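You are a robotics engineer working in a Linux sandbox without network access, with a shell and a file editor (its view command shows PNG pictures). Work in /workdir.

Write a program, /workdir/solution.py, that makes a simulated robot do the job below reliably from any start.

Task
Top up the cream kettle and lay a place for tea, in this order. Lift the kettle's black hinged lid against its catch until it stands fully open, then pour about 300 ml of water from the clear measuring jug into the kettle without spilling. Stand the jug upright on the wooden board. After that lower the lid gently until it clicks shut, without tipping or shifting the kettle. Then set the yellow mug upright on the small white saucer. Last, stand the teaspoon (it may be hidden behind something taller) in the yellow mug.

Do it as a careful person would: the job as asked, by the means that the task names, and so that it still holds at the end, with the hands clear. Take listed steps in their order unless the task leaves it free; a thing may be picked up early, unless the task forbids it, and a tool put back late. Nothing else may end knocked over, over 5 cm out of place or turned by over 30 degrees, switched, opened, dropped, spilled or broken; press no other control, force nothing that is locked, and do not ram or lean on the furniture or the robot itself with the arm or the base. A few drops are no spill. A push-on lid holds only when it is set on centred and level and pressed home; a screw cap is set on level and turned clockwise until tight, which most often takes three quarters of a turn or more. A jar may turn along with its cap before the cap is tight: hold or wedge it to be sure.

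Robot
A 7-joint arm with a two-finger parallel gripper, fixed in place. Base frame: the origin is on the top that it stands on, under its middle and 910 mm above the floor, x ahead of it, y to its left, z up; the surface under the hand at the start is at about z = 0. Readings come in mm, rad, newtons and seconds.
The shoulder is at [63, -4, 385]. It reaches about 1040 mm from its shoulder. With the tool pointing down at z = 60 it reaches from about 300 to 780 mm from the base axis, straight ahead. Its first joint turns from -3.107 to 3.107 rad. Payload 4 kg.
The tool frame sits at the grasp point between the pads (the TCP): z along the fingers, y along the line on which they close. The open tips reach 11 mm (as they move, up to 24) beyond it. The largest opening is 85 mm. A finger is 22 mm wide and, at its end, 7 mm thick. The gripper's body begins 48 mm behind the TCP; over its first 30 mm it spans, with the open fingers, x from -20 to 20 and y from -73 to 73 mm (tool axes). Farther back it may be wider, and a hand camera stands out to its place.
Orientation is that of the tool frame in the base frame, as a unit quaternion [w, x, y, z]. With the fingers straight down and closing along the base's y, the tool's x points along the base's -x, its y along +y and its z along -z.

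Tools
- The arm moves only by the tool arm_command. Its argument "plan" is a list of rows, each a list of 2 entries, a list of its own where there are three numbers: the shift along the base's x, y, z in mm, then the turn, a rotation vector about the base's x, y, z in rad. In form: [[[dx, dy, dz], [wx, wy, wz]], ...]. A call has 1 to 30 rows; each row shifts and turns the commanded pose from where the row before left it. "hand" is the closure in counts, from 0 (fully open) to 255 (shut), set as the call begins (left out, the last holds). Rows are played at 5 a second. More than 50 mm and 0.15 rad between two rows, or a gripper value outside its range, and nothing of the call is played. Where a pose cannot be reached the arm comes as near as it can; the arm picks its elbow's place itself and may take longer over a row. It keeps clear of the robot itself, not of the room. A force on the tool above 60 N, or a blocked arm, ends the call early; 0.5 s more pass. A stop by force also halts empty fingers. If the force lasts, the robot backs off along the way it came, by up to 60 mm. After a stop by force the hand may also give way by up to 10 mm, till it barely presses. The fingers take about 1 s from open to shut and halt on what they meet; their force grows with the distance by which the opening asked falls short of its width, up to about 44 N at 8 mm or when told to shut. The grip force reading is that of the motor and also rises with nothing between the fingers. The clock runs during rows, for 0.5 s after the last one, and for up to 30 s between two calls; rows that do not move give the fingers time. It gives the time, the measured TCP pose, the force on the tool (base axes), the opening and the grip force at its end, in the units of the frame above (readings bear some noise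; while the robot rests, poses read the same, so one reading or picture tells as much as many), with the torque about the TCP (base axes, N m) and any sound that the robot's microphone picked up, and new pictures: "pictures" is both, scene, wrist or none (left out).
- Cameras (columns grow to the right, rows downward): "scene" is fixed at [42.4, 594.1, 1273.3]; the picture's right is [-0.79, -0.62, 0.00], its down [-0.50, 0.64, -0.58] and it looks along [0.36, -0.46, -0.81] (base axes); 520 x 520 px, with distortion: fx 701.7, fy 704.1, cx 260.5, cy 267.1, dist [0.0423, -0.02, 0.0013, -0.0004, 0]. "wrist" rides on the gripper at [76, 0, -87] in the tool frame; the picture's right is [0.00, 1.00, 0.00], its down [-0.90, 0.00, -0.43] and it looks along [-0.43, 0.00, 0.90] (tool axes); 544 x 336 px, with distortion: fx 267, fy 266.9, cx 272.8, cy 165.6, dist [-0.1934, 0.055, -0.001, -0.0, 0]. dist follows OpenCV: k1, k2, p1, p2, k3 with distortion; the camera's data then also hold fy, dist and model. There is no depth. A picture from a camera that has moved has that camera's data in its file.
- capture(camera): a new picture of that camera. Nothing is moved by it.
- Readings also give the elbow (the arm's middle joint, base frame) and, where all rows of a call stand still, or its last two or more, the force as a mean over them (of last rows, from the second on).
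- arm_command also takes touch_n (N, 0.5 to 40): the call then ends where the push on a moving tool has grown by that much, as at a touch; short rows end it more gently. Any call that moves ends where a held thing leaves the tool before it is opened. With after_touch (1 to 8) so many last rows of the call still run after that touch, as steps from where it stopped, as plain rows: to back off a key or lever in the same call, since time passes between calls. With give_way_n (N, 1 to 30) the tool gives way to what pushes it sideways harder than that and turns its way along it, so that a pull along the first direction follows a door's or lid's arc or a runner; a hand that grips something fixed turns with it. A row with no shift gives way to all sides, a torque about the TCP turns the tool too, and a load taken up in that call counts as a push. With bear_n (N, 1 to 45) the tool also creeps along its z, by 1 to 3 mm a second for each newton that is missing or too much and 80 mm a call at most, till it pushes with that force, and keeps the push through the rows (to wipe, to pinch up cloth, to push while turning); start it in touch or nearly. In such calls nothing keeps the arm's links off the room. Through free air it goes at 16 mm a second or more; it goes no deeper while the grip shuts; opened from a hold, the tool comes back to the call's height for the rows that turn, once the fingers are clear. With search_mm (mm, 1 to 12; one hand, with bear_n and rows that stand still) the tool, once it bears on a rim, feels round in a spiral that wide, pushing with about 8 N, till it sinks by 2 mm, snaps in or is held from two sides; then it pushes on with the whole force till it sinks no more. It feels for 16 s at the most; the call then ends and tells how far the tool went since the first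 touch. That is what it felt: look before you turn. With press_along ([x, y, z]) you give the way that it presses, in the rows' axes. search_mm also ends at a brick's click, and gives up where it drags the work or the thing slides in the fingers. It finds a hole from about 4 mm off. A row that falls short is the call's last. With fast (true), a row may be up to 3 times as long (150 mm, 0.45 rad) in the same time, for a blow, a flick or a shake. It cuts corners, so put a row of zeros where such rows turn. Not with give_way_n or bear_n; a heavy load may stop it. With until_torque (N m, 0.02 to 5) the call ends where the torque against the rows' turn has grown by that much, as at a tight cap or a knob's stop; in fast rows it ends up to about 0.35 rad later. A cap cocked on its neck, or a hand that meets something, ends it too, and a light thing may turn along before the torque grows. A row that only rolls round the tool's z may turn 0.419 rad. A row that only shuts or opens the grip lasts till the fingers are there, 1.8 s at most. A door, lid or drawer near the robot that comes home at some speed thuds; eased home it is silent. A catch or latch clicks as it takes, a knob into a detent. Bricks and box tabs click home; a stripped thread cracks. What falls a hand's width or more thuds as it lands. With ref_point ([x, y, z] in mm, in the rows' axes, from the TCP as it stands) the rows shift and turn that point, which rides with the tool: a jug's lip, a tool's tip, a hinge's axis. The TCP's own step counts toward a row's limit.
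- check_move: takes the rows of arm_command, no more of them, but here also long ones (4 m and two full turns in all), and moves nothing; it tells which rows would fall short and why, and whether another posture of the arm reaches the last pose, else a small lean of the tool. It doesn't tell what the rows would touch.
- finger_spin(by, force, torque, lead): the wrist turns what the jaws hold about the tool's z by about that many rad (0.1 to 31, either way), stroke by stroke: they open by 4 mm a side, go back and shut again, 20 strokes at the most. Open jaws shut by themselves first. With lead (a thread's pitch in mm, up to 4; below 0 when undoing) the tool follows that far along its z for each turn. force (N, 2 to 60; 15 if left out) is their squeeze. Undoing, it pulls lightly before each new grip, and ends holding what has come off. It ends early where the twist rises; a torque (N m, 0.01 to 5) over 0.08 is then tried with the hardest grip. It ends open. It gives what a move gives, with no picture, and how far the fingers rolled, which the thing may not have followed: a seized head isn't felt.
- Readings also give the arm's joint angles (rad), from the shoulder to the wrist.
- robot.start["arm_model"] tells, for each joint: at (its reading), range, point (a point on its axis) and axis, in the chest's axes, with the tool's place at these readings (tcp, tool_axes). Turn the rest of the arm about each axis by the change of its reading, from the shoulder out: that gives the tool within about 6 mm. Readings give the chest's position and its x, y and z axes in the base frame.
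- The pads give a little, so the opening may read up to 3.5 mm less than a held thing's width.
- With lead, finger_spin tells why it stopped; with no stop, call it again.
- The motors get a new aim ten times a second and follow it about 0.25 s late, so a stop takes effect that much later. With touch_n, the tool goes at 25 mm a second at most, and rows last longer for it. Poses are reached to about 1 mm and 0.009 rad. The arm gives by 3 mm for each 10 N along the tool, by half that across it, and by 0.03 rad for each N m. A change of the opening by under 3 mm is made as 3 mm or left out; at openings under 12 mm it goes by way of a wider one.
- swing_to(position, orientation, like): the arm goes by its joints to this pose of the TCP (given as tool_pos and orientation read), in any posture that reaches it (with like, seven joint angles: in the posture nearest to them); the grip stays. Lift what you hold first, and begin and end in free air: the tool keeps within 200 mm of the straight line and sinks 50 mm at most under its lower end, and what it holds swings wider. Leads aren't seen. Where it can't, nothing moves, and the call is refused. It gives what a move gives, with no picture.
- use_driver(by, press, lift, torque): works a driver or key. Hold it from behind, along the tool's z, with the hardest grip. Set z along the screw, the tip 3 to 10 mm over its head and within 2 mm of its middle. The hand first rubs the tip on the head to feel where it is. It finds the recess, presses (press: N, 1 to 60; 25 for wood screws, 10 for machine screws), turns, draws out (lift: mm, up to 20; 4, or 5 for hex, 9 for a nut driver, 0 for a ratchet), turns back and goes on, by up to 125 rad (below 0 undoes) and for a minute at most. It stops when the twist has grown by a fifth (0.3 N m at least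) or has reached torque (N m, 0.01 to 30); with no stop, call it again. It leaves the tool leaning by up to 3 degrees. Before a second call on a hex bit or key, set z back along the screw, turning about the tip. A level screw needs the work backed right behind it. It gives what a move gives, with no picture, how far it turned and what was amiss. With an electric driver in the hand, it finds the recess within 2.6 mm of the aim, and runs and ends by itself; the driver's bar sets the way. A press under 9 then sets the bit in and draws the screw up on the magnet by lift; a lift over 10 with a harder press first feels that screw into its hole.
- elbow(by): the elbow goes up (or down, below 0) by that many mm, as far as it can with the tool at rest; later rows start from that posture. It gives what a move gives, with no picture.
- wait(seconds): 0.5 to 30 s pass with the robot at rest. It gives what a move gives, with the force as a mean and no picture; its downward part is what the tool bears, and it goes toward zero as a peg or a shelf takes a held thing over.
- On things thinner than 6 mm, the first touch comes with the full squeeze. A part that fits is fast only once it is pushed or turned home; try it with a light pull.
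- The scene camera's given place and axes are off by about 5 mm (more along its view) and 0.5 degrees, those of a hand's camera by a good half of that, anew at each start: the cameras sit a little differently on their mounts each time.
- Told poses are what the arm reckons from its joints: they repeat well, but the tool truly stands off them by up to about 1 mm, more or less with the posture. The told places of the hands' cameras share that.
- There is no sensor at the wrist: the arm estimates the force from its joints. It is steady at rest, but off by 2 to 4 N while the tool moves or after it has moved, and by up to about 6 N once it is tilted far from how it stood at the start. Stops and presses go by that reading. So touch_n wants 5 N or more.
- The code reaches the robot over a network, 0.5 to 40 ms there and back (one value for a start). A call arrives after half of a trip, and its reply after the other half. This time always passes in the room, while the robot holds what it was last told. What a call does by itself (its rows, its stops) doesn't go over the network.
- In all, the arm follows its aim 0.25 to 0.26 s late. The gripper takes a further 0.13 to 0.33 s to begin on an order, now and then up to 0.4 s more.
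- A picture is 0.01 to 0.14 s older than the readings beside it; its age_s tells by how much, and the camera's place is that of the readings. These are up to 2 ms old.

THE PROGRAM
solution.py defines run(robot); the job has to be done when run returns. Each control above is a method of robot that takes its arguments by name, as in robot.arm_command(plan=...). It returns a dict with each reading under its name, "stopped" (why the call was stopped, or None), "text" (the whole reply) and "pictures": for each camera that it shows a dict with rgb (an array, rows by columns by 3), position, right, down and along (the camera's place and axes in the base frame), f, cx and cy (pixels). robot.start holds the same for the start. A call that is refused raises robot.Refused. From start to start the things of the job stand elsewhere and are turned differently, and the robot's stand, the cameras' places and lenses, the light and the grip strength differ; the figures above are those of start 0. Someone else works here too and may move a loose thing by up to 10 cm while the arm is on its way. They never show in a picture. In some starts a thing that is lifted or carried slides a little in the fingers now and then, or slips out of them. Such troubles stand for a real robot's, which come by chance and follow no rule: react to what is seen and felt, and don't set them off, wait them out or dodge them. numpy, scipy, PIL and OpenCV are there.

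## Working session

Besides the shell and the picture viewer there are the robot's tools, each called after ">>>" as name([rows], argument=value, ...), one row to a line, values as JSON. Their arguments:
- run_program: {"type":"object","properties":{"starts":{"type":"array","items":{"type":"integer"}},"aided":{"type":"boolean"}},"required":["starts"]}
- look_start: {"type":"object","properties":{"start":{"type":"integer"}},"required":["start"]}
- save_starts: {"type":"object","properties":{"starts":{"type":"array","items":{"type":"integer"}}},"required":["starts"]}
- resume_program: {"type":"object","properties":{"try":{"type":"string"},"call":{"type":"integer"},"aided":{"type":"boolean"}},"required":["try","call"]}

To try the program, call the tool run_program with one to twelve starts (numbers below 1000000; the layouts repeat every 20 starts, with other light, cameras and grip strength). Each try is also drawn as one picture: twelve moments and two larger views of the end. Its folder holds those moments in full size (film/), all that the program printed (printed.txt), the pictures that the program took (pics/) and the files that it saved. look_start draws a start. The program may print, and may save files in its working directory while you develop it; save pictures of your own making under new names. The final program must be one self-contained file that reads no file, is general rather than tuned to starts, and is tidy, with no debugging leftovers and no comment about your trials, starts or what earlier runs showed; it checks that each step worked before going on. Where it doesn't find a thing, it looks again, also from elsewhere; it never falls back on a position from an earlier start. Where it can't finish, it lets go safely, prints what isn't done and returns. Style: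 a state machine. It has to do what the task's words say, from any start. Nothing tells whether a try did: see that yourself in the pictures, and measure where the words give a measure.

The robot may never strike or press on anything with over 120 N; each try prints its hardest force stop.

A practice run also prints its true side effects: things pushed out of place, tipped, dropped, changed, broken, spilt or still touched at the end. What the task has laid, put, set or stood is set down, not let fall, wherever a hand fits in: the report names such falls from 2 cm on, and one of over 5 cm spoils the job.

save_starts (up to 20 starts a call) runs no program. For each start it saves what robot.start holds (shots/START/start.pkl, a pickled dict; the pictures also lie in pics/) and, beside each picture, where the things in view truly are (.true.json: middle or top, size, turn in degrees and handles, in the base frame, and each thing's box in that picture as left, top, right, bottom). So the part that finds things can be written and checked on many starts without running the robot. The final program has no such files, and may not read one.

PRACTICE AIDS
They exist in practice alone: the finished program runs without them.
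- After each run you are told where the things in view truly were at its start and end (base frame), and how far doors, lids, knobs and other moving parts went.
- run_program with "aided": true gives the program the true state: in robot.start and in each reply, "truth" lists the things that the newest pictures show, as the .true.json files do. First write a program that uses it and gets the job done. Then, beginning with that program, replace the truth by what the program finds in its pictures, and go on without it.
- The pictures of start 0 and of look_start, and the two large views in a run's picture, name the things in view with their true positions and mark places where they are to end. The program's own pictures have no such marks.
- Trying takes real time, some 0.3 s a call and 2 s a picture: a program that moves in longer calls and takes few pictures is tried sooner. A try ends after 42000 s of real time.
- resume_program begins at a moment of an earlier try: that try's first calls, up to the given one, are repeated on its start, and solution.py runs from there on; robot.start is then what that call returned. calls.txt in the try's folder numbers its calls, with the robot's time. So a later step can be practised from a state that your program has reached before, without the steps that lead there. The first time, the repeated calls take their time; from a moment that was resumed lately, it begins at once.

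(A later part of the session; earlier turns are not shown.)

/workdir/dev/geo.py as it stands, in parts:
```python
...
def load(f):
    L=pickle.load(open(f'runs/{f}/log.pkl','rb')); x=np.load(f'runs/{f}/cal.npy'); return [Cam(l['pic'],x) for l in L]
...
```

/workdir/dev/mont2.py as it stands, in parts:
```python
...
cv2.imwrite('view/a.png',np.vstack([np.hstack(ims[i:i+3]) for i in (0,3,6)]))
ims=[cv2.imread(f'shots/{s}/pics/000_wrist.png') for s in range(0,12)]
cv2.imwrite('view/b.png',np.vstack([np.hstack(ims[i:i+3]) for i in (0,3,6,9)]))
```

>>> run_program(starts=[109,104,113,115,118,116,102,106,108,111,92,97])

```text
start 109: the program ran to its end; ended at 591 s after 267 calls; force stops 0; side effects: none; picture: runs/031_start109/film.png
truly, at the start (base frame, mm): kettle lid middle [659.0, 23.0, 199.0], turned to -0.0 degrees (shut 0.0, open 82.0); measuring jug middle [404.0, 154.0, 73.0], turned -151.0 degrees; kettle middle [660.0, 51.0, 98.0], turned 90.0 degrees; board top [420.0, -64.0, 14.0], turned 179.0 degrees; mug middle [672.0, -148.0, 48.0], turned 123.0 degrees; saucer top [842.0, -187.0, 6.0], turned 98.0 degrees; teaspoon middle [753.0, 296.0, 7.0], turned 141.0 degrees; dish soap cap middle [243.0, -224.0, 183.0], turned -110.0 degrees; dish soap bottle middle [243.0, -224.0, 95.0], turned -110.0 degrees; tap spout middle [2.0, -312.0, 310.0], turned to 0.0 degrees (shut 0.0, open -55.0)
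truly, at the end (base frame, mm): kettle lid middle [659.0, 24.0, 199.0], turned to -0.0 degrees (shut 0.0, open 82.0); measuring jug middle [403.0, -59.0, 87.0], turned 177.0 degrees; kettle middle [660.0, 52.0, 98.0], turned 90.0 degrees; mug middle [848.0, -171.0, 54.0], turned 74.0 degrees; saucer top [842.0, -187.0, 6.0], turned 98.0 degrees; teaspoon middle [859.0, -183.0, 76.0], turned -132.0 degrees; mug yellow top [843.0, -189.0, 13.0], turned 74.0 degrees; saucer middle [842.0, -187.0, 10.0], turned 98.0 degrees; cereal bowl middle [850.0, -360.0, 34.0], turned 0.0 degrees; kettle base middle [912.0, 20.0, 12.0], turned 0.0 degrees; kettle switch middle [756.0, 76.0, 22.0], turned to 0.0 degrees (shut 0.0, open 14.0); ramekin middle [665.0, -430.0, 23.0], turned 0.0 degrees; dish rack middle [1200.0, -260.0, 63.0], turned 0.0 degrees
truly, parts that move: kettle lid turns from 0 (shut) to 82 (open) degrees: -0 at the start, -0 to 81.9 on the way, -0 at the end; tap spout turns from 0 (shut) to -55 (open) degrees: 0 at the start, 0 to 0 on the way, 0 at the end; tap lever turns from 0 (shut) to 40 (open) degrees: 0 at the start, 0 to 0 on the way, 0 at the end; kettle switch turns from 0 (shut) to 14 (open) degrees: -0 at the start, -0 to -0 on the way, 0 at the end; tap temperature dial turns from 0 (shut) to 60 (open) degrees: 0 at the start, 0 to 0 on the way, 0 at the end
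Poured about 301 ml, by the water level in the jug
take_spoon: the fingers missed their grip on the spoon
take_spoon: the fingers missed their grip on the spoon
take_spoon: the fingers missed their grip on the spoon

start 104: the program ran to its end; ended at 473 s after 232 calls; force stops 0; side effects: none; picture: runs/031_start104/film.png
truly, at the start (base frame, mm): kettle lid middle [659.0, -27.0, 199.0], turned to -0.0 degrees (shut 0.0, open 82.0); measuring jug middle [445.0, 197.0, 73.0], turned 167.0 degrees; kettle middle [660.0, 1.0, 98.0], turned 90.0 degrees; board top [453.0, -122.0, 14.0], turned 103.0 degrees; mug middle [679.0, -228.0, 48.0], turned 77.0 degrees; saucer top [850.0, -230.0, 6.0], turned 0.0 degrees; teaspoon middle [676.0, 237.0, 7.0], turned 40.0 degrees; mug yellow top [675.0, -245.0, 7.0], turned 77.0 degrees; dish soap cap middle [243.0, -274.0, 183.0], turned -110.0 degrees
truly, at the end (base frame, mm): kettle lid middle [659.0, -27.0, 199.0], turned to -0.0 degrees (shut 0.0, open 82.0); measuring jug middle [438.0, -109.0, 87.0], turned 161.0 degrees; kettle middle [660.0, 1.0, 98.0], turned 90.0 degrees; mug middle [852.0, -211.0, 54.0], turned 77.0 degrees; saucer top [850.0, -230.0, 6.0], turned 0.0 degrees; teaspoon middle [873.0, -228.0, 79.0], turned -163.0 degrees; mug yellow top [848.0, -228.0, 13.0], turned 77.0 degrees; saucer middle [850.0, -230.0, 10.0], turned 0.0 degrees; cereal bowl middle [850.0, -410.0, 34.0], turned 0.0 degrees; kettle base middle [912.0, -30.0, 12.0], turned 0.0 degrees; kettle switch middle [757.0, 25.0, 22.0], turned to 0.0 degrees (shut 0.0, open 14.0); ramekin middle [665.0, -480.0, 23.0], turned 0.0 degrees; dish rack middle [1200.0, -310.0, 63.0], turned 0.0 degrees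; wooden board middle [453.0, -122.0, 7.0], turned 103.0 degrees; kettle base cord middle [956.0, 146.0, 6.0]
truly, parts that move: kettle lid turns from 0 (shut) to 82 (open) degrees: -0 at the start, -0 to 82 on the way, -0 at the end; kettle switch turns from 0 (shut) to 14 (open) degrees: -0 at the start, -0 to -0 on the way, 0 at the end; tap lever turns from 0 (shut) to 40 (open) degrees: 0 at the start, 0 to 0 on the way, 0 at the end; tap temperature dial turns from 0 (shut) to 60 (open) degrees: 0 at the start, 0 to 0 on the way, 0 at the end
Poured about 308 ml, by the water level in the jug

start 113: the program ran to its end; ended at 451 s after 214 calls; force stops 0; side effects: none; picture: runs/031_start113/film.png
truly, at the start (base frame, mm): kettle lid middle [668.0, -43.0, 199.0], turned to -0.0 degrees (shut 0.0, open 82.0); measuring jug middle [522.0, 258.0, 73.0], turned -72.0 degrees; kettle middle [665.0, -15.0, 98.0], turned 97.0 degrees; board top [310.0, -61.0, 14.0], turned -179.0 degrees; mug middle [681.0, -236.0, 48.0], turned 179.0 degrees; saucer top [850.0, -180.0, 6.0], turned 0.0 degrees; teaspoon middle [665.0, 231.0, 7.0], turned 113.0 degrees; mug yellow top [699.0, -236.0, 7.0], turned 179.0 degrees
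truly, at the end (base frame, mm): kettle lid middle [668.0, -43.0, 199.0], turned to -0.0 degrees (shut 0.0, open 82.0); measuring jug middle [298.0, -63.0, 87.0], turned 163.0 degrees; kettle middle [665.0, -15.0, 98.0], turned 97.0 degrees; mug middle [835.0, -180.0, 54.0], turned 180.0 degrees; saucer top [850.0, -180.0, 6.0], turned 0.0 degrees; teaspoon middle [867.0, -173.0, 74.0], turned -149.0 degrees; mug yellow top [853.0, -180.0, 13.0], turned 180.0 degrees; saucer middle [850.0, -180.0, 10.0], turned 0.0 degrees; cereal bowl middle [850.0, -360.0, 34.0], turned 0.0 degrees; kettle base middle [912.0, 20.0, 12.0], turned 0.0 degrees; ramekin middle [665.0, -430.0, 23.0], turned 0.0 degrees; dish rack middle [1200.0, -260.0, 63.0], turned 0.0 degrees
truly, parts that move: kettle lid turns from 0 (shut) to 82 (open) degrees: -0 at the start, -0 to 82 on the way, -0 at the end; tap lever turns from 0 (shut) to 40 (open) degrees: 0 at the start, 0 to 0 on the way, 0 at the end; tap temperature dial turns from 0 (shut) to 60 (open) degrees: 0 at the start, 0 to 0 on the way, 0 at the end; tap spout turns from 0 (shut) to -55 (open) degrees: 0 at the start, 0 to 0 on the way, 0 at the end; kettle switch turns from 0 (shut) to 14 (open) degrees: -0 at the start, -0 to -0 on the way, 0 at the end; hand soap pump slides from 0 (shut) to 14 (open) mm: -0 at the start, -0 to -0 on the way, -0 at the end
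Poured about 288 ml, by the water level in the jug

start 115: the program ran to its end; ended at 475 s after 242 calls; force stops 0; side effects: none; picture: runs/031_start115/film.png
truly, at the start (base frame, mm): kettle lid middle [622.0, 73.0, 199.0], turned to -0.0 degrees (shut 0.0, open 82.0); measuring jug middle [274.0, 117.0, 73.0], turned -153.0 degrees; kettle middle [621.0, 45.0, 98.0], turned -90.0 degrees; board top [380.0, -80.0, 14.0], turned 0.0 degrees; mug middle [627.0, -205.0, 48.0], turned -38.0 degrees; saucer top [800.0, -180.0, 6.0], turned 0.0 degrees; teaspoon middle [579.0, 291.0, 7.0], turned 99.0 degrees; dish soap cap middle [193.0, -224.0, 183.0], turned -110.0 degrees; dish soap bottle middle [193.0, -224.0, 95.0], turned -110.0 degrees
truly, at the end (base frame, mm): kettle lid middle [622.0, 72.0, 199.0], turned to -0.0 degrees (shut 0.0, open 82.0); measuring jug middle [395.0, -75.0, 87.0], turned 32.0 degrees; kettle middle [622.0, 44.0, 98.0], turned -90.0 degrees; mug middle [801.0, -198.0, 54.0], turned -105.0 degrees; saucer top [800.0, -180.0, 6.0], turned 0.0 degrees; teaspoon middle [822.0, -178.0, 74.0], turned -164.0 degrees; mug yellow top [806.0, -181.0, 13.0], turned -105.0 degrees; saucer middle [800.0, -180.0, 10.0], turned 0.0 degrees; cereal bowl middle [800.0, -360.0, 34.0], turned 0.0 degrees; kettle base middle [862.0, 20.0, 12.0], turned 0.0 degrees; ramekin middle [615.0, -430.0, 23.0], turned 0.0 degrees; kettle switch middle [525.0, 21.0, 22.0], turned to 0.0 degrees (shut 0.0, open 14.0); dish rack middle [1150.0, -260.0, 63.0], turned 0.0 degrees
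truly, parts that move: kettle lid turns from 0 (shut) to 82 (open) degrees: -0 at the start, -0 to 82 on the way, -0 at the end; kettle switch turns from 0 (shut) to 14 (open) degrees: -0 at the start, -0 to -0 on the way, 0 at the end; tap lever turns from 0 (shut) to 40 (open) degrees: 0 at the start, 0 to 0 on the way, 0 at the end; tap temperature dial turns from 0 (shut) to 60 (open) degrees: 0 at the start, 0 to 0 on the way, 0 at the end
take_jug: no water shows in the jug
take_jug: it is out of the arm's reach
Poured about 280 ml, by the water level in the jug

start 118: the program ran to its end; ended at 442 s after 214 calls; force stops 0; side effects: none; picture: runs/031_start118/film.png
truly, at the start (base frame, mm): kettle lid middle [684.0, 29.0, 199.0], turned to -0.0 degrees (shut 0.0, open 82.0); measuring jug middle [468.0, 251.0, 73.0], turned -105.0 degrees; kettle middle [682.0, 57.0, 98.0], turned 96.0 degrees; board top [397.0, -70.0, 14.0], turned -174.0 degrees; mug middle [637.0, -139.0, 48.0], turned 154.0 degrees; saucer top [859.0, -166.0, 6.0], turned -93.0 degrees; teaspoon middle [663.0, 290.0, 7.0], turned -33.0 degrees
truly, at the end (base frame, mm): kettle lid middle [683.0, 30.0, 199.0], turned to -0.0 degrees (shut 0.0, open 82.0); measuring jug middle [378.0, -58.0, 87.0], turned 166.0 degrees; kettle middle [682.0, 58.0, 98.0], turned 95.0 degrees; mug middle [841.0, -160.0, 54.0], turned 166.0 degrees; saucer top [859.0, -166.0, 6.0], turned -93.0 degrees; teaspoon middle [879.0, -160.0, 76.0], turned -165.0 degrees; mug yellow top [858.0, -164.0, 13.0], turned 166.0 degrees; saucer middle [859.0, -166.0, 10.0], turned -93.0 degrees; cereal bowl middle [850.0, -360.0, 34.0], turned 0.0 degrees; kettle base middle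 [912.0, 20.0, 12.0], turned 0.0 degrees; kettle switch middle [776.0, 90.0, 22.0], turned to 0.0 degrees (shut 0.0, open 14.0); ramekin middle [665.0, -430.0, 23.0], turned 0.0 degrees; dish rack middle [1200.0, -260.0, 63.0], turned 0.0 degrees; kettle base cord middle [956.0, 196.0, 6.0]
truly, parts that move: kettle lid turns from 0 (shut) to 82 (open) degrees: -0 at the start, -0 to 82 on the way, -0 at the end; tap lever turns from 0 (shut) to 40 (open) degrees: 0 at the start, 0 to 0 on the way, 0 at the end; tap temperature dial turns from 0 (shut) to 60 (open) degrees: 0 at the start, 0 to 0 on the way, 0 at the end; kettle switch turns from 0 (shut) to 14 (open) degrees: -0 at the start, -0 to -0 on the way, 0 at the end; tap spout turns from 0 (shut) to -55 (open) degrees: 0 at the start, 0 to 0 on the way, 0 at the end
Poured about 323 ml, by the water level in the jug

start 116: the program ran to its end; ended at 492 s after 236 calls; force stops 0; side effects: none; picture: runs/031_start116/film.png
truly, at the start (base frame, mm): kettle lid middle [684.0, 48.0, 199.0], turned to -0.0 degrees (shut 0.0, open 82.0); measuring jug middle [480.0, 217.0, 73.0], turned -49.0 degrees; kettle middle [682.0, 76.0, 98.0], turned 95.0 degrees; board top [430.0, -16.0, 14.0], turned 172.0 degrees; mug middle [744.0, -173.0, 48.0], turned 76.0 degrees; saucer top [900.0, -180.0, 6.0], turned 0.0 degrees; teaspoon middle [728.0, 323.0, 7.0], turned 30.0 degrees; mug yellow top [740.0, -190.0, 7.0], turned 76.0 degrees
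truly, at the end (base frame, mm): kettle lid middle [684.0, 48.0, 199.0], turned to -0.0 degrees (shut 0.0, open 82.0); measuring jug middle [411.0, -6.0, 87.0], turned 171.0 degrees; kettle middle [683.0, 76.0, 98.0], turned 95.0 degrees; mug middle [909.0, -166.0, 54.0], turned 58.0 degrees; saucer top [900.0, -180.0, 6.0], turned 0.0 degrees; teaspoon middle [914.0, -179.0, 74.0], turned -168.0 degrees; mug yellow top [899.0, -182.0, 13.0], turned 58.0 degrees; saucer middle [900.0, -180.0, 10.0], turned 0.0 degrees; cereal bowl middle [900.0, -360.0, 34.0], turned 0.0 degrees; kettle base middle [962.0, 20.0, 12.0], turned 0.0 degrees; kettle switch middle [777.0, 108.0, 22.0], turned to 0.0 degrees (shut 0.0, open 14.0); ramekin middle [715.0, -430.0, 23.0], turned 0.0 degrees; dish rack middle [1250.0, -260.0, 63.0], turned 0.0 degrees; kettle base cord middle [1006.0, 196.0, 6.0]
truly, parts that move: kettle lid turns from 0 (shut) to 82 (open) degrees: -0 at the start, -0 to 82 on the way, -0 at the end; tap spout turns from 0 (shut) to -55 (open) degrees: 0 at the start, 0 to 0 on the way, 0 at the end; tap lever turns from 0 (shut) to 40 (open) degrees: 0 at the start, 0 to 0 on the way, 0 at the end; kettle switch turns from 0 (shut) to 14 (open) degrees: -0 at the start, -0 to -0 on the way, 0 at the end; tap temperature dial turns from 0 (shut) to 60 (open) degrees: 0 at the start, 0 to 0 on the way, 0 at the end
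Poured about 302 ml, by the water level in the jug

start 102: the program ran to its end; ended at 404 s after 193 calls; force stops 0; side effects: none; picture: runs/031_start102/film.png
truly, at the start (base frame, mm): kettle lid middle [714.0, 88.0, 199.0], turned to -0.0 degrees (shut 0.0, open 82.0); measuring jug middle [446.0, 183.0, 73.0], turned 179.0 degrees; kettle middle [713.0, 60.0, 98.0], turned -92.0 degrees; board top [476.0, -55.0, 14.0], turned 85.0 degrees; mug middle [724.0, -282.0, 48.0], turned -130.0 degrees; saucer top [900.0, -180.0, 6.0], turned 0.0 degrees; teaspoon middle [661.0, 239.0, 7.0], turned -17.0 degrees; mug yellow top [735.0, -268.0, 7.0], turned -130.0 degrees
truly, at the end (base frame, mm): kettle lid middle [714.0, 87.0, 199.0], turned to -0.0 degrees (shut 0.0, open 82.0); measuring jug middle [511.0, 4.0, 87.0], turned 59.0 degrees; kettle middle [713.0, 59.0, 98.0], turned -92.0 degrees; mug middle [904.0, -195.0, 54.0], turned -74.0 degrees; saucer top [900.0, -180.0, 6.0], turned 0.0 degrees; teaspoon middle [912.0, -171.0, 73.0], turned -152.0 degrees; mug yellow top [899.0, -178.0, 13.0], turned -74.0 degrees; saucer middle [900.0, -180.0, 10.0], turned 0.0 degrees; cereal bowl middle [900.0, -360.0, 34.0], turned 0.0 degrees; kettle base middle [962.0, 20.0, 12.0], turned 0.0 degrees; ramekin middle [715.0, -430.0, 23.0], turned 0.0 degrees; kettle switch middle [615.0, 39.0, 22.0], turned to 0.0 degrees (shut 0.0, open 14.0); dish rack middle [1250.0, -260.0, 63.0], turned 0.0 degrees
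truly, parts that move: kettle lid turns from 0 (shut) to 82 (open) degrees: -0 at the start, -0 to 82 on the way, -0 at the end; tap spout turns from 0 (shut) to -55 (open) degrees: 0 at the start, 0 to 0 on the way, 0 at the end; tap lever turns from 0 (shut) to 40 (open) degrees: 0 at the start, 0 to 0 on the way, 0 at the end; kettle switch turns from 0 (shut) to 14 (open) degrees: -0 at the start, -0 to -0 on the way, 0 at the end; tap temperature dial turns from 0 (shut) to 60 (open) degrees: 0 at the start, 0 to 0 on the way, 0 at the end
Poured about 317 ml, by the water level in the jug

start 106: the program ran to its end; ended at 403 s after 197 calls; force stops 0; side effects: none; picture: runs/031_start106/film.png
truly, at the start (base frame, mm): kettle lid middle [690.0, 81.0, 199.0], turned to -0.0 degrees (shut 0.0, open 82.0); measuring jug middle [368.0, 196.0, 73.0], turned -135.0 degrees; kettle middle [684.0, 109.0, 98.0], turned 102.0 degrees; board top [363.0, -65.0, 14.0], turned 7.0 degrees; mug middle [690.0, -166.0, 48.0], turned 76.0 degrees; saucer top [850.0, -180.0, 6.0], turned 0.0 degrees; teaspoon middle [656.0, 299.0, 7.0], turned -25.0 degrees; dish soap cap middle [243.0, -224.0, 183.0], turned -110.0 degrees
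truly, at the end (base frame, mm): kettle lid middle [690.0, 81.0, 199.0], turned to -0.0 degrees (shut 0.0, open 82.0); measuring jug middle [349.0, -54.0, 87.0], turned 156.0 degrees; kettle middle [684.0, 109.0, 98.0], turned 102.0 degrees; mug middle [856.0, -163.0, 54.0], turned 76.0 degrees; saucer top [850.0, -180.0, 6.0], turned 0.0 degrees; teaspoon middle [873.0, -175.0, 77.0], turned -163.0 degrees; mug yellow top [852.0, -180.0, 13.0], turned 76.0 degrees; saucer middle [850.0, -180.0, 10.0], turned 0.0 degrees; cereal bowl middle [850.0, -360.0, 34.0], turned 0.0 degrees; kettle base middle [912.0, 20.0, 12.0], turned 0.0 degrees; ramekin middle [665.0, -430.0, 23.0], turned 0.0 degrees; kettle switch middle [773.0, 153.0, 22.0], turned to 0.0 degrees (shut 0.0, open 14.0); dish rack middle [1200.0, -260.0, 63.0], turned 0.0 degrees; kettle base cord middle [956.0, 196.0, 6.0]
truly, parts that move: kettle lid turns from 0 (shut) to 82 (open) degrees: -0 at the start, -0 to 82 on the way, -0 at the end; tap lever turns from 0 (shut) to 40 (open) degrees: 0 at the start, 0 to 0 on the way, 0 at the end; tap temperature dial turns from 0 (shut) to 60 (open) degrees: 0 at the start, 0 to 0 on the way, 0 at the end; tap spout turns from 0 (shut) to -55 (open) degrees: 0 at the start, 0 to 0 on the way, 0 at the end; kettle switch turns from 0 (shut) to 14 (open) degrees: -0 at the start, -0 to -0 on the way, 0 at the end; hand soap pump slides from 0 (shut) to 14 (open) mm: -0 at the start, -0 to -0 on the way, -0 at the end
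Poured about 287 ml, by the water level in the jug

start 108: the program ran to its end; ended at 510 s after 242 calls; force stops 0; side effects: none; picture: runs/031_start108/film.png
truly, at the start (base frame, mm): kettle lid middle [724.0, 42.0, 199.0], turned to -0.0 degrees (shut 0.0, open 82.0); measuring jug middle [440.0, 190.0, 73.0], turned 106.0 degrees; kettle middle [722.0, 14.0, 98.0], turned -94.0 degrees; board top [506.0, -62.0, 14.0], turned 97.0 degrees; mug middle [724.0, -273.0, 48.0], turned -144.0 degrees; saucer top [900.0, -168.0, 6.0], turned -93.0 degrees; teaspoon middle [669.0, 260.0, 7.0], turned 10.0 degrees; dish soap cap middle [293.0, -224.0, 183.0], turned -110.0 degrees
truly, at the end (base frame, mm): kettle lid middle [724.0, 41.0, 199.0], turned to -0.0 degrees (shut 0.0, open 82.0); measuring jug middle [517.0, -49.0, 87.0], turned 54.0 degrees; kettle middle [721.0, 14.0, 98.0], turned -94.0 degrees; mug middle [885.0, -176.0, 54.0], turned -149.0 degrees; saucer top [900.0, -168.0, 6.0], turned -93.0 degrees; teaspoon middle [919.0, -149.0, 80.0], turned -136.0 degrees; mug yellow top [901.0, -167.0, 13.0], turned -149.0 degrees; saucer middle [900.0, -168.0, 10.0], turned -93.0 degrees; cereal bowl middle [900.0, -360.0, 34.0], turned 0.0 degrees; kettle base middle [962.0, 20.0, 12.0], turned 0.0 degrees; kettle switch middle [623.0, -3.0, 22.0], turned to 0.0 degrees (shut 0.0, open 14.0); ramekin middle [715.0, -430.0, 23.0], turned 0.0 degrees; wooden board middle [506.0, -62.0, 7.0], turned 97.0 degrees; dish rack middle [1250.0, -260.0, 63.0], turned 0.0 degrees; kettle base cord middle [1006.0, 196.0, 6.0]
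truly, parts that move: kettle lid turns from 0 (shut) to 82 (open) degrees: -0 at the start, -0 to 82 on the way, -0 at the end; tap spout turns from 0 (shut) to -55 (open) degrees: 0 at the start, 0 to 0 on the way, 0 at the end; tap lever turns from 0 (shut) to 40 (open) degrees: 0 at the start, 0 to 0 on the way, 0 at the end; kettle switch turns from 0 (shut) to 14 (open) degrees: -0 at the start, -0 to -0 on the way, 0 at the end; tap temperature dial turns from 0 (shut) to 60 (open) degrees: 0 at the start, 0 to 0 on the way, 0 at the end
Poured about 306 ml, by the water level in the jug
take_spoon: the spoon is gone from under the fingers

start 111: the program ran to its end; ended at 556 s after 248 calls; force stops 0; side effects: none; picture: runs/031_start111/film.png
truly, at the start (base frame, mm): kettle lid middle [473.0, 365.0, 199.0], turned to -0.0 degrees (shut 0.0, open 82.0); measuring jug middle [244.0, 417.0, 73.0], turned -108.0 degrees; kettle middle [495.0, 348.0, 98.0], turned -37.0 degrees; board top [411.0, 117.0, 14.0], turned 134.0 degrees; mug middle [763.0, 123.0, 48.0], turned 166.0 degrees; saucer top [799.0, 332.0, 6.0], turned 45.0 degrees; teaspoon middle [404.0, 554.0, 7.0], turned -141.0 degrees; dish soap cap middle [401.0, -128.0, 183.0], turned -65.0 degrees; dish soap bottle middle [401.0, -128.0, 95.0], turned -65.0 degrees
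truly, at the end (base frame, mm): kettle lid middle [473.0, 364.0, 199.0], turned to -0.0 degrees (shut 0.0, open 82.0); measuring jug middle [419.0, 129.0, 87.0], turned 58.0 degrees; kettle middle [495.0, 347.0, 98.0], turned -37.0 degrees; mug middle [785.0, 322.0, 54.0], turned -150.0 degrees; saucer top [799.0, 332.0, 6.0], turned 45.0 degrees; teaspoon middle [816.0, 345.0, 77.0], turned -134.0 degrees; mug yellow top [801.0, 331.0, 13.0], turned -150.0 degrees; saucer middle [799.0, 332.0, 10.0], turned 45.0 degrees; cereal bowl middle [926.0, 205.0, 34.0], turned 45.0 degrees; kettle base middle [702.0, 517.0, 12.0], turned 45.0 degrees; ramekin middle [845.0, 25.0, 23.0], turned 45.0 degrees; kettle switch middle [456.0, 255.0, 22.0], turned to 0.0 degrees (shut 0.0, open 14.0); dish rack middle [1103.0, 523.0, 63.0], turned 45.0 degrees
truly, parts that move: kettle lid turns from 0 (shut) to 82 (open) degrees: -0 at the start, -0 to 82 on the way, -0 at the end; tap spout turns from 0 (shut) to -55 (open) degrees: 0 at the start, 0 to 0 on the way, 0 at the end; tap lever turns from 0 (shut) to 40 (open) degrees: 0 at the start, 0 to 0 on the way, 0 at the end; tap temperature dial turns from 0 (shut) to 60 (open) degrees: 0 at the start, 0 to 0 on the way, 0 at the end; kettle switch turns from 0 (shut) to 14 (open) degrees: -0 at the start, -0 to -0 on the way, 0 at the end
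take_jug: it is out of the arm's reach
take_jug: it is out of the arm's reach
Poured about 312 ml, by the water level in the jug

start 92: the program ran to its end; ended at 479 s after 233 calls; force stops 0; side effects: none; picture: runs/031_start92/film.png
truly, at the start (base frame, mm): kettle lid middle [664.0, 28.0, 199.0], turned to -0.0 degrees (shut 0.0, open 82.0); measuring jug middle [417.0, 141.0, 73.0], turned -14.0 degrees; kettle middle [664.0, 0.0, 98.0], turned -89.0 degrees; board top [430.0, -80.0, 14.0], turned 0.0 degrees; mug middle [676.0, -242.0, 48.0], turned 170.0 degrees; saucer top [850.0, -180.0, 6.0], turned 0.0 degrees; teaspoon middle [752.0, 319.0, 7.0], turned -150.0 degrees; dish soap cap middle [243.0, -224.0, 183.0], turned -110.0 degrees; dish soap bottle middle [243.0, -224.0, 95.0], turned -110.0 degrees; wooden board middle [430.0, -80.0, 7.0], turned 0.0 degrees; kettle switch middle [568.0, -27.0, 22.0], turned to -0.0 degrees (shut 0.0, open 14.0)
truly, at the end (base frame, mm): kettle lid middle [663.0, 27.0, 199.0], turned to -0.0 degrees (shut 0.0, open 82.0); measuring jug middle [442.0, -72.0, 87.0], turned 30.0 degrees; kettle middle [663.0, -1.0, 98.0], turned -89.0 degrees; mug middle [836.0, -174.0, 54.0], turned 167.0 degrees; saucer top [850.0, -180.0, 6.0], turned 0.0 degrees; teaspoon middle [868.0, -174.0, 73.0], turned -164.0 degrees; mug yellow top [854.0, -178.0, 13.0], turned 167.0 degrees; saucer middle [850.0, -180.0, 10.0], turned 0.0 degrees; cereal bowl middle [850.0, -360.0, 34.0], turned 0.0 degrees; kettle base middle [912.0, 20.0, 12.0], turned 0.0 degrees; kettle switch middle [567.0, -27.0, 22.0], turned to 0.0 degrees (shut 0.0, open 14.0); ramekin middle [665.0, -430.0, 23.0],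 turned 0.0 degrees; dish rack middle [1200.0, -260.0, 63.0], turned 0.0 degrees; wooden board middle [430.0, -80.0, 7.0], turned 0.0 degrees
truly, parts that move: kettle lid turns from 0 (shut) to 82 (open) degrees: -0 at the start, -0 to 82 on the way, -0 at the end; kettle switch turns from 0 (shut) to 14 (open) degrees: -0 at the start, -0 to -0 on the way, 0 at the end; tap lever turns from 0 (shut) to 40 (open) degrees: 0 at the start, 0 to 0 on the way, 0 at the end; tap temperature dial turns from 0 (shut) to 60 (open) degrees: 0 at the start, 0 to 0 on the way, 0 at the end
Poured about 316 ml, by the water level in the jug
take_spoon: it is out of the arm's reach
take_spoon: it is out of the arm's reach

start 97: the program ran to its end; ended at 632 s after 305 calls; force stops 0; side effects: none; picture: runs/031_start97/film.png
truly, at the start (base frame, mm): kettle lid middle [715.0, 46.0, 199.0], turned to -0.0 degrees (shut 0.0, open 82.0); measuring jug middle [483.0, 149.0, 73.0], turned -64.0 degrees; kettle middle [719.0, 18.0, 98.0], turned -81.0 degrees; board top [480.0, -130.0, 14.0], turned 0.0 degrees; mug middle [700.0, -225.0, 48.0], turned -169.0 degrees; saucer top [900.0, -230.0, 6.0], turned 0.0 degrees; teaspoon middle [708.0, 219.0, 7.0], turned 133.0 degrees; mug yellow top [718.0, -222.0, 7.0], turned -169.0 degrees; dish soap cap middle [293.0, -274.0, 183.0], turned -110.0 degrees; wooden board middle [480.0, -130.0, 7.0], turned 0.0 degrees
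truly, at the end (base frame, mm): kettle lid middle [715.0, 46.0, 199.0], turned to -0.0 degrees (shut 0.0, open 82.0); measuring jug middle [495.0, -122.0, 87.0], turned 32.0 degrees; kettle middle [718.0, 19.0, 98.0], turned -82.0 degrees; mug middle [885.0, -224.0, 54.0], turned 169.0 degrees; saucer top [900.0, -230.0, 6.0], turned 0.0 degrees; teaspoon middle [916.0, -220.0, 74.0], turned -157.0 degrees; mug yellow top [902.0, -228.0, 13.0], turned 169.0 degrees; saucer middle [900.0, -230.0, 10.0], turned 0.0 degrees; cereal bowl middle [900.0, -410.0, 34.0], turned 0.0 degrees; kettle base middle [962.0, -30.0, 12.0], turned 0.0 degrees; ramekin middle [715.0, -480.0, 23.0], turned 0.0 degrees; kettle switch middle [627.0, -19.0, 22.0], turned to 0.0 degrees (shut 0.0, open 14.0); dish rack middle [1250.0, -310.0, 63.0], turned 0.0 degrees; kettle base cord middle [1006.0, 146.0, 6.0]; wooden board middle [480.0, -130.0, 7.0], turned 0.0 degrees
truly, parts that move: kettle lid turns from 0 (shut) to 82 (open) degrees: -0 at the start, -0 to 82 on the way, -0 at the end; tap spout turns from 0 (shut) to -55 (open) degrees: 0 at the start, 0 to 0 on the way, 0 at the end; kettle switch turns from 0 (shut) to 14 (open) degrees: -0 at the start, -0 to -0 on the way, 0 at the end; tap lever turns from 0 (shut) to 40 (open) degrees: 0 at the start, 0 to 0 on the way, 0 at the end; tap temperature dial turns from 0 (shut) to 60 (open) degrees: 0 at the start, 0 to 0 on the way, 0 at the end
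Poured about 308 ml, by the water level in the jug
take_spoon: the arm was stopped: stopped in row 9: the held thing left the tool; the commanded pose is now the measured one
take_spoon: the arm was stopped: stopped in row 25: the held thing left the tool; the commanded pose is now the measured one
stand_spoon: the arm was stopped: stopped in row 4: the held thing left the tool; the commanded pose is now the measured one
```

```bash
cd /workdir; export OMP_NUM_THREADS=1 OPENBLAS_NUM_THREADS=1
cat > dev/ends.py <<'E'
import sys,cv2,numpy as np
rows=[]
for r in sys.argv[1:]:
    im=cv2.imread(f'/workdir/runs/{r}/film.png'); t=np.hstack([im[600:,120:520],im[600:,760:1180]]).copy()
    cv2.putText(t,r,(5,20),0,.7,(0,0,255),2); rows.append(t)
while len(rows)%2: rows.append(np.zeros_like(rows[0]))
cv2.imwrite('/workdir/view/a.png',np.vstack([np.hstack(rows[i:i+2]) for i in range(0,len(rows),2)]))
E
python3 dev/ends.py 031_start{109,104,113,115,118,116}; cp view/a.png view/b.png; python3 dev/ends.py 031_start{102,106,108,111,92,97}
```

```text
(no output)
```

View /workdir/view/b.png

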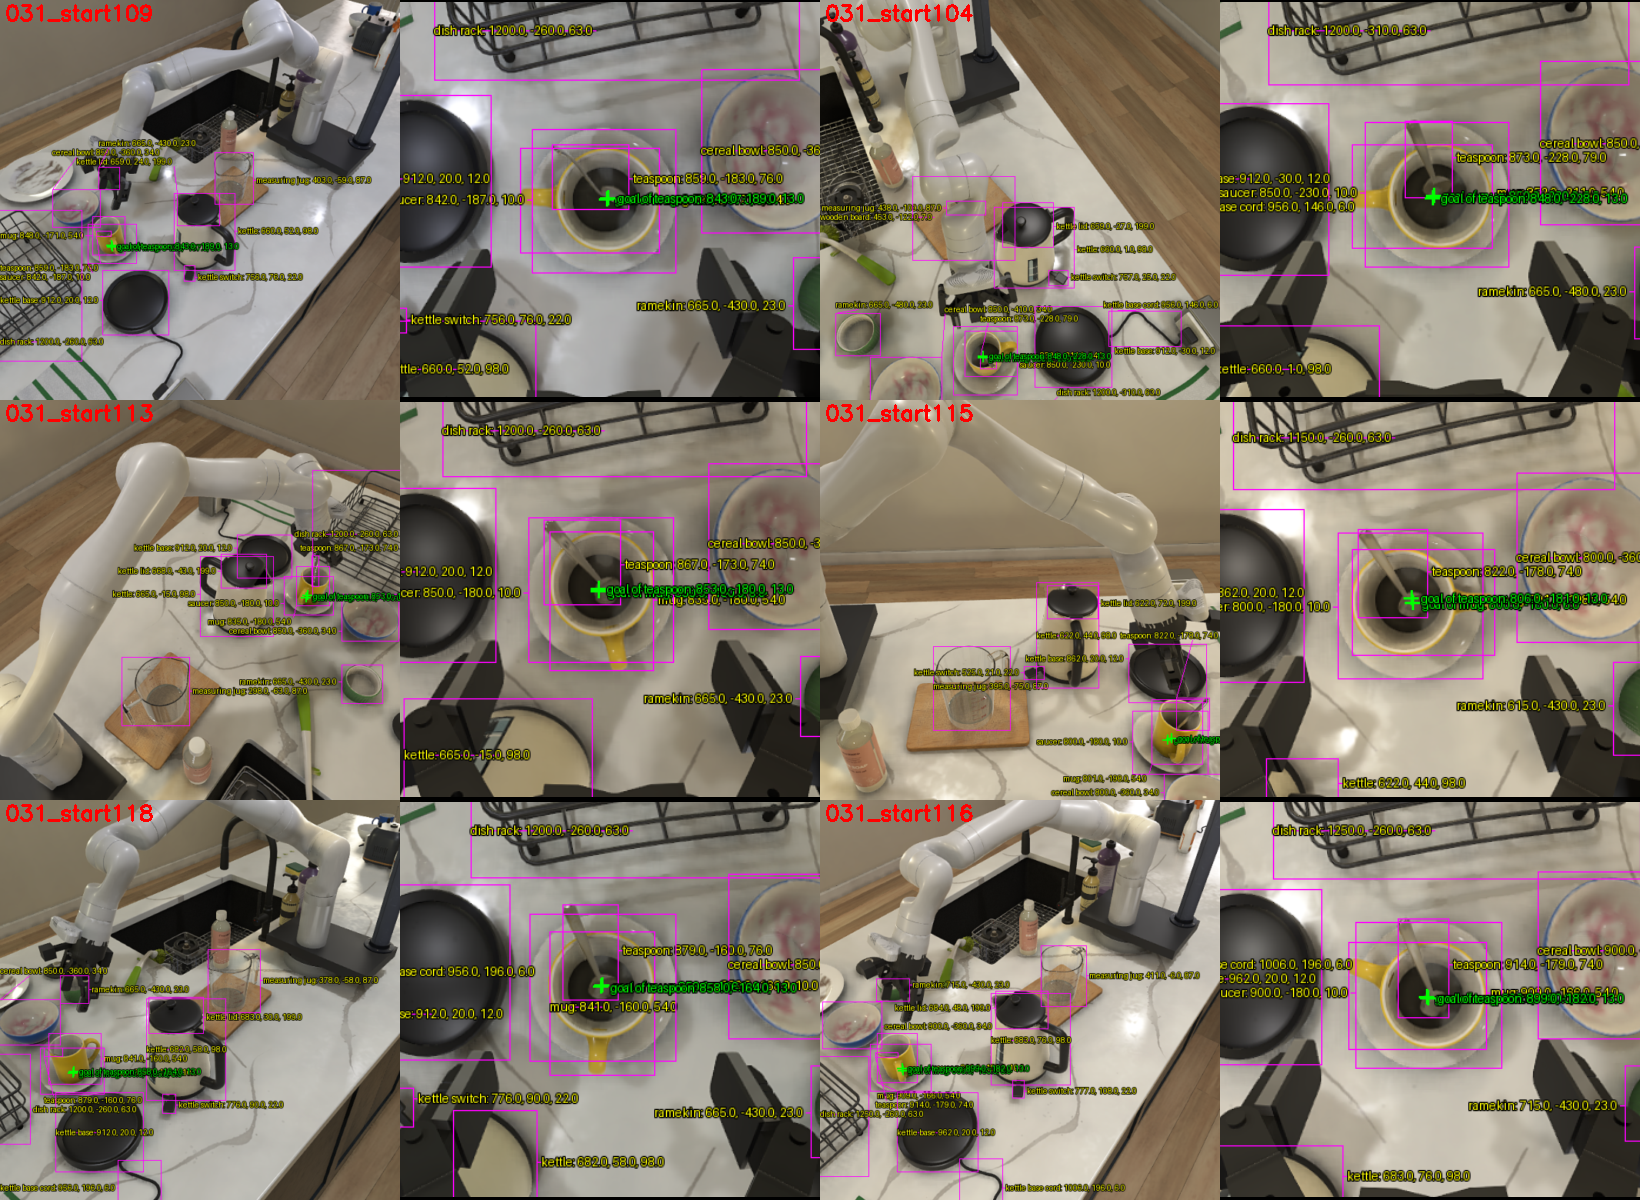

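View /workdir/view/a.png

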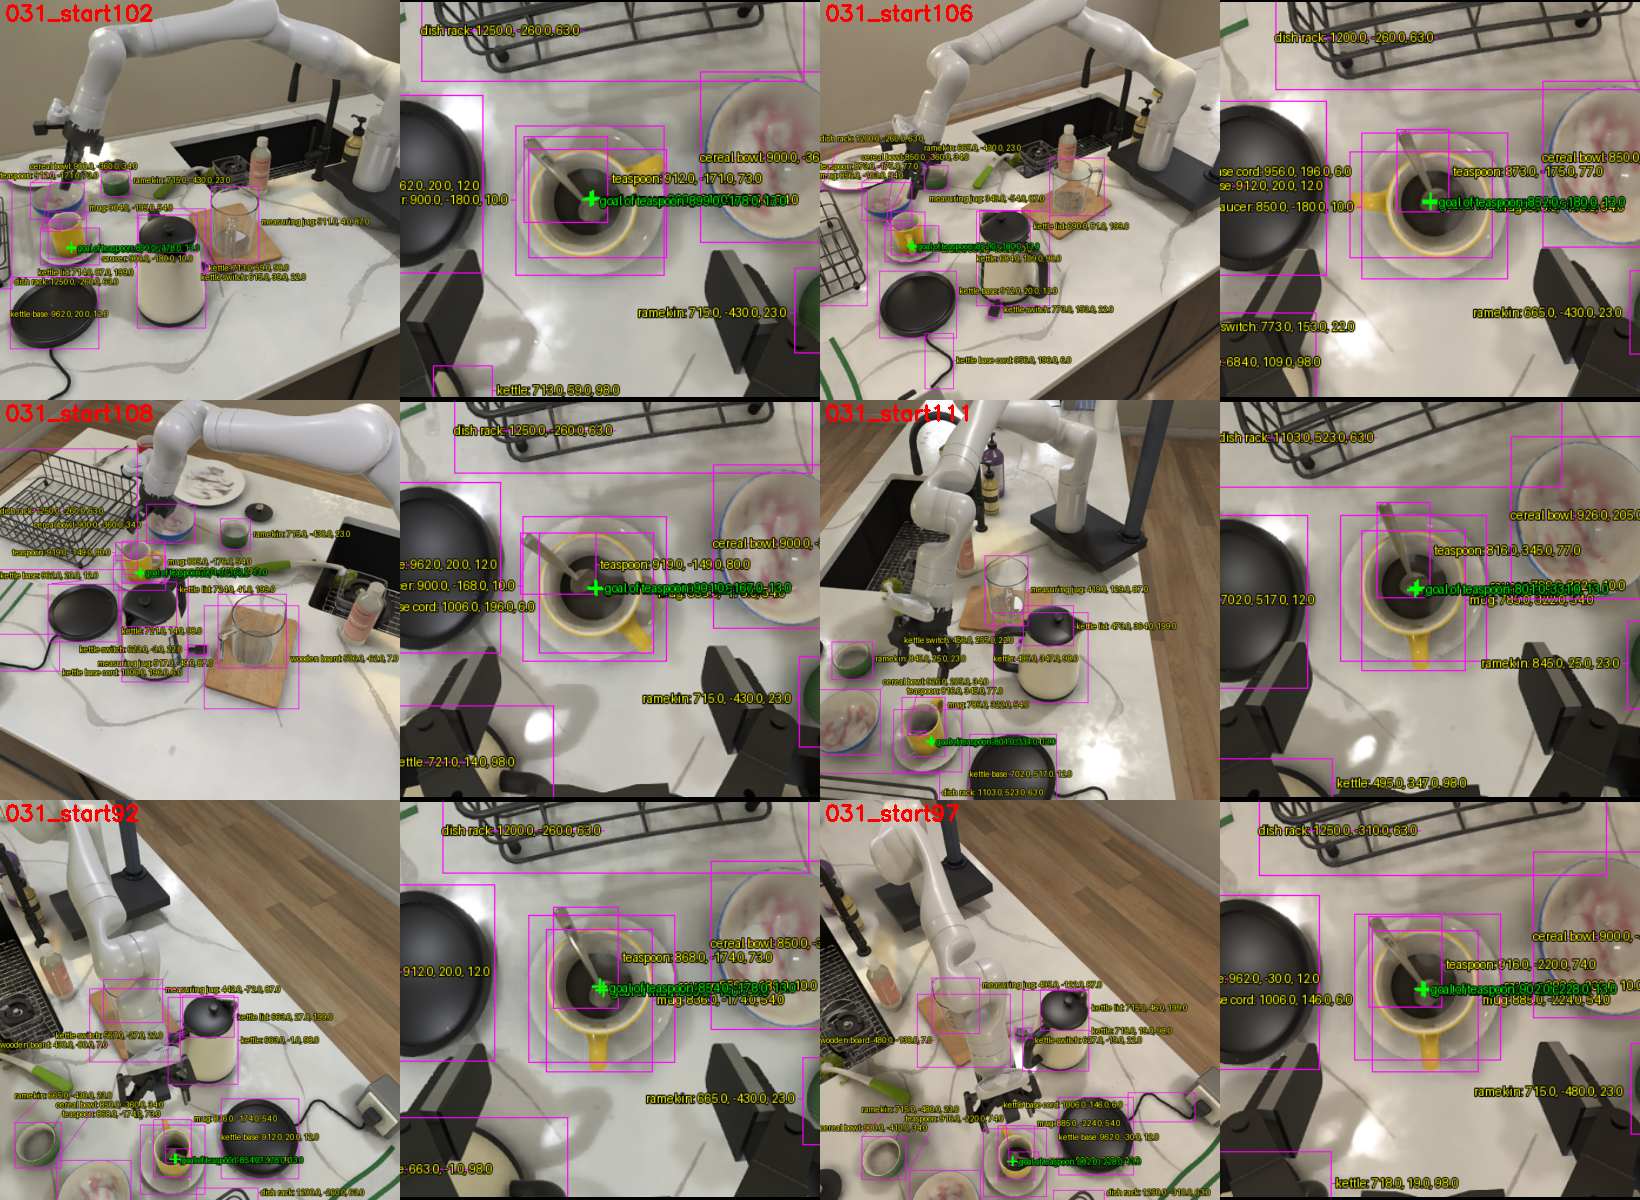

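```bash
cd /workdir; export OMP_NUM_THREADS=1 OPENBLAS_NUM_THREADS=1; cat > dev/pp.py <<'E'
# montage of a clean run's wrist pictures from call A to B: pp.py RUN A B COLS [scale]
import sys,cv2,glob,json,os,numpy as np
r,a,b,c=sys.argv[1],int(sys.argv[2]),int(sys.argv[3]),int(sys.argv[4]); s=float(sys.argv[5]) if len(sys.argv)>5 else .75
T=[]
for f in sorted(glob.glob(f'/workdir/runs/{r}/pics/*_wrist.png')):
    n=int(os.path.basename(f)[:3])
    if a<=n<=b:
        p=json.load(open(f[:-3]+'json')); im=cv2.resize(cv2.imread(f),None,fx=s,fy=s,interpolation=cv2.INTER_AREA)
        cv2.putText(im,f"{n} {np.round(p['position']).astype(int).tolist()}",(5,16),0,.5,(0,0,255),1); T.append(im)
while len(T)%c: T.append(np.zeros_like(T[0]))
cv2.imwrite('/workdir/view/a.png',np.vstack([np.hstack(T[i:i+c]) for i in range(0,len(T),c)]))
E
ls runs/031_start109/pics | grep wrist.png | tr '\n' ' ' | sed 's/_wrist.png//g'; echo; ls runs/031_start97/pics | grep wrist.png | tr '\n' ' '| sed 's/_wrist.png//g'; python3 dev/pp.py 031_start109 135 230 4
```

```text
000 005 008 012 016 020 024 029 034 039 043 062 066 071 077 081 087 090 095 097 101 105 107 109 114 117 121 130 134 137 140 144 162 165 168 173 176 181 185 188 197 200 206 209 220 224 228 239 243 246 256 261 264 277 282 285 290 294 299 309 
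000 005 008 012 016 020 024 028 033 037 040 060 064 069 075 078 091 096 101 104 110 115 120 122 126 129 132 134 139 148 152 155 160 163 182 185 188 193 196 201 205 208 218 221 226 229 240 244 247 258 262 265 276 280 283 288 299 302 305 308 319 324 327 332 335 340 349 
```

View /workdir/view/a.png

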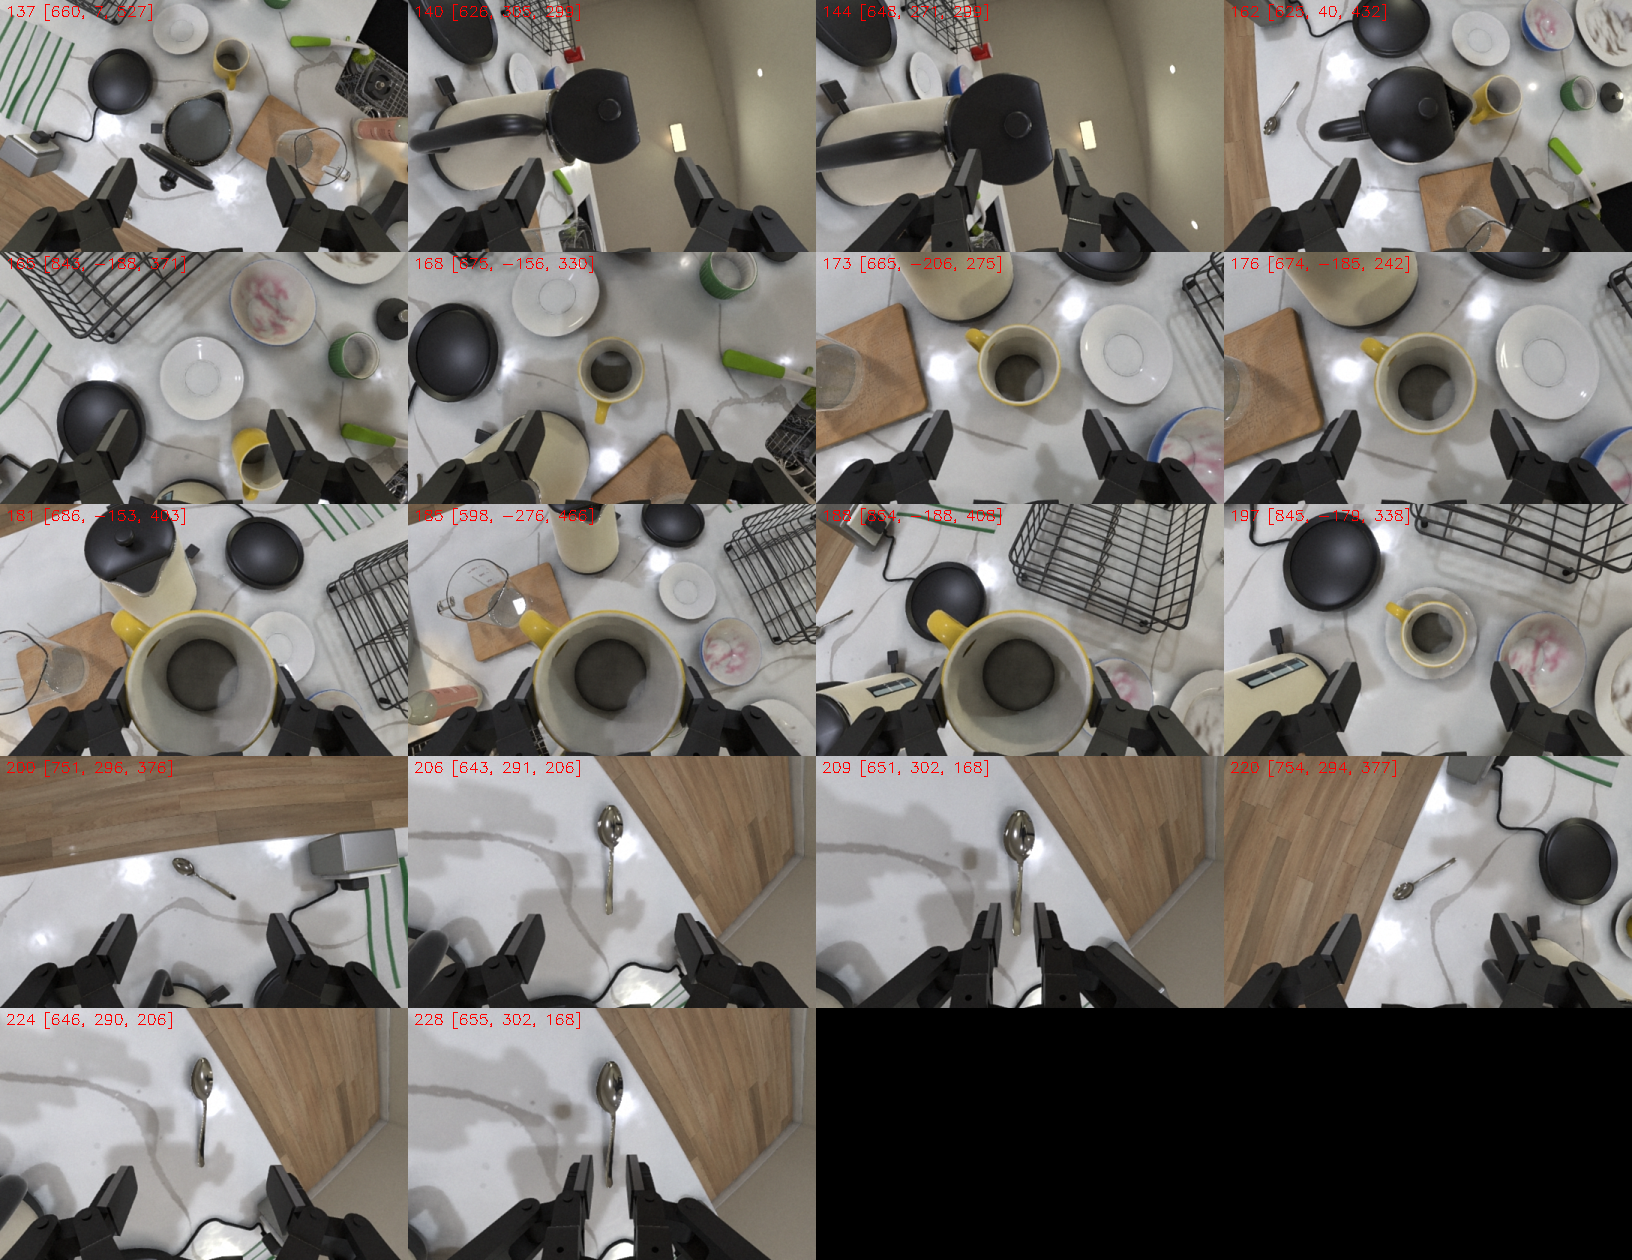

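```bash
cd /workdir; export OMP_NUM_THREADS=1 OPENBLAS_NUM_THREADS=1; python3 - <<'E'
import cv2,numpy as np
T=[]
for n in (200,206,209,220,224,228,239,243,246,256,261,264,277,282,285,290):
    im=cv2.imread(f'runs/031_start109/pics/{n}_wrist.png')[40:280,190:350]; im=cv2.resize(im,None,fx=1.3,fy=2.0*.65,interpolation=cv2.INTER_CUBIC); im=cv2.resize(im,(208,312)); cv2.putText(im,str(n),(5,16),0,.5,(0,0,255),1); T.append(im)
cv2.imwrite('view/a.png',cv2.resize(np.vstack([np.hstack(T[:8]),np.hstack(T[8:])]),None,fx=1,fy=1))
E
sed -n 198,292p runs/031_start109/calls.txt | awk '{printf "%s:%s:%s ", $1,$2,substr($4,1,5)}'; sed -n '/^SPOON\b/,/^$/p' src/36_shapes.py; grep -n -i spoon src/36_shapes.py
```

```text
198:415.9:arm_c 199:418.1:arm_c 200:418.3:check 201:424.8:arm_c 202:430.1:arm_c 203:430.1:captu 204:431.4:check 205:437.9:arm_c 206:441.8:arm_c 207:441.8:captu 208:444.3:arm_c 209:446.4:arm_c 210:446.4:captu 211:449.4:arm_c 212:451.3:arm_c 213:452.8:wait 214:454.7:arm_c 215:457.1:arm_c 216:459.2:arm_c 217:459.4:check 218:465.4:arm_c 219:465.4:captu 220:466.7:check 221:473.4:arm_c 222:476.6:arm_c 223:476.6:captu 224:479.0:arm_c 225:481.1:arm_c 226:481.1:captu 227:484.1:arm_c 228:485.8:arm_c 229:492.4:arm_c 230:499.0:arm_c 231:501.5:arm_c 232:503.0:arm_c 233:506.1:arm_c 234:508.2:arm_c 235:511.4:arm_c 236:517.3:swing 237:519.0:arm_c 238:519.0:captu 239:521.4:arm_c 240:528.6:swing 241:531.0:arm_c 242:531.1:captu 243:533.2:arm_c 244:535.3:arm_c 245:535.3:captu 246:538.3:arm_c 247:540.0:arm_c 248:541.1:arm_c 249:545.0:arm_c 250:545.1:captu 251:545.3:check 252:552.0:arm_c 253:553.0:arm_c 254:553.0:captu 255:553.3:check 256:559.8:arm_c 257:564.1:arm_c 258:564.1:captu 259:573.0:arm_c 260:575.7:arm_c 261:577.2:arm_c 262:579.6:arm_c 263:581.7:arm_c 264:581.8:check 265:589.1:arm_c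 266:590.6:arm_c 267:590.6:captu 70:SPOON_HANDLE = edge([(20, 2.2, 13), (0, 2.5, 10), (-30, 3.3, 4.5), (-64, 4, 1.5)], DARKER, 14).mirrored()
71:SPOON_BOWL = [edge(ring(1, 13, first, last) * [22.5, 13.8, 1] + [46.5, 0, 0], DARKER, 4).mirrored()
133:    "spoon": Thing(lambda eye: sum(SPOON_BOWL, SPOON_HANDLE), [SPOON_HANDLE] + SPOON_BOWL, 0.2,
```

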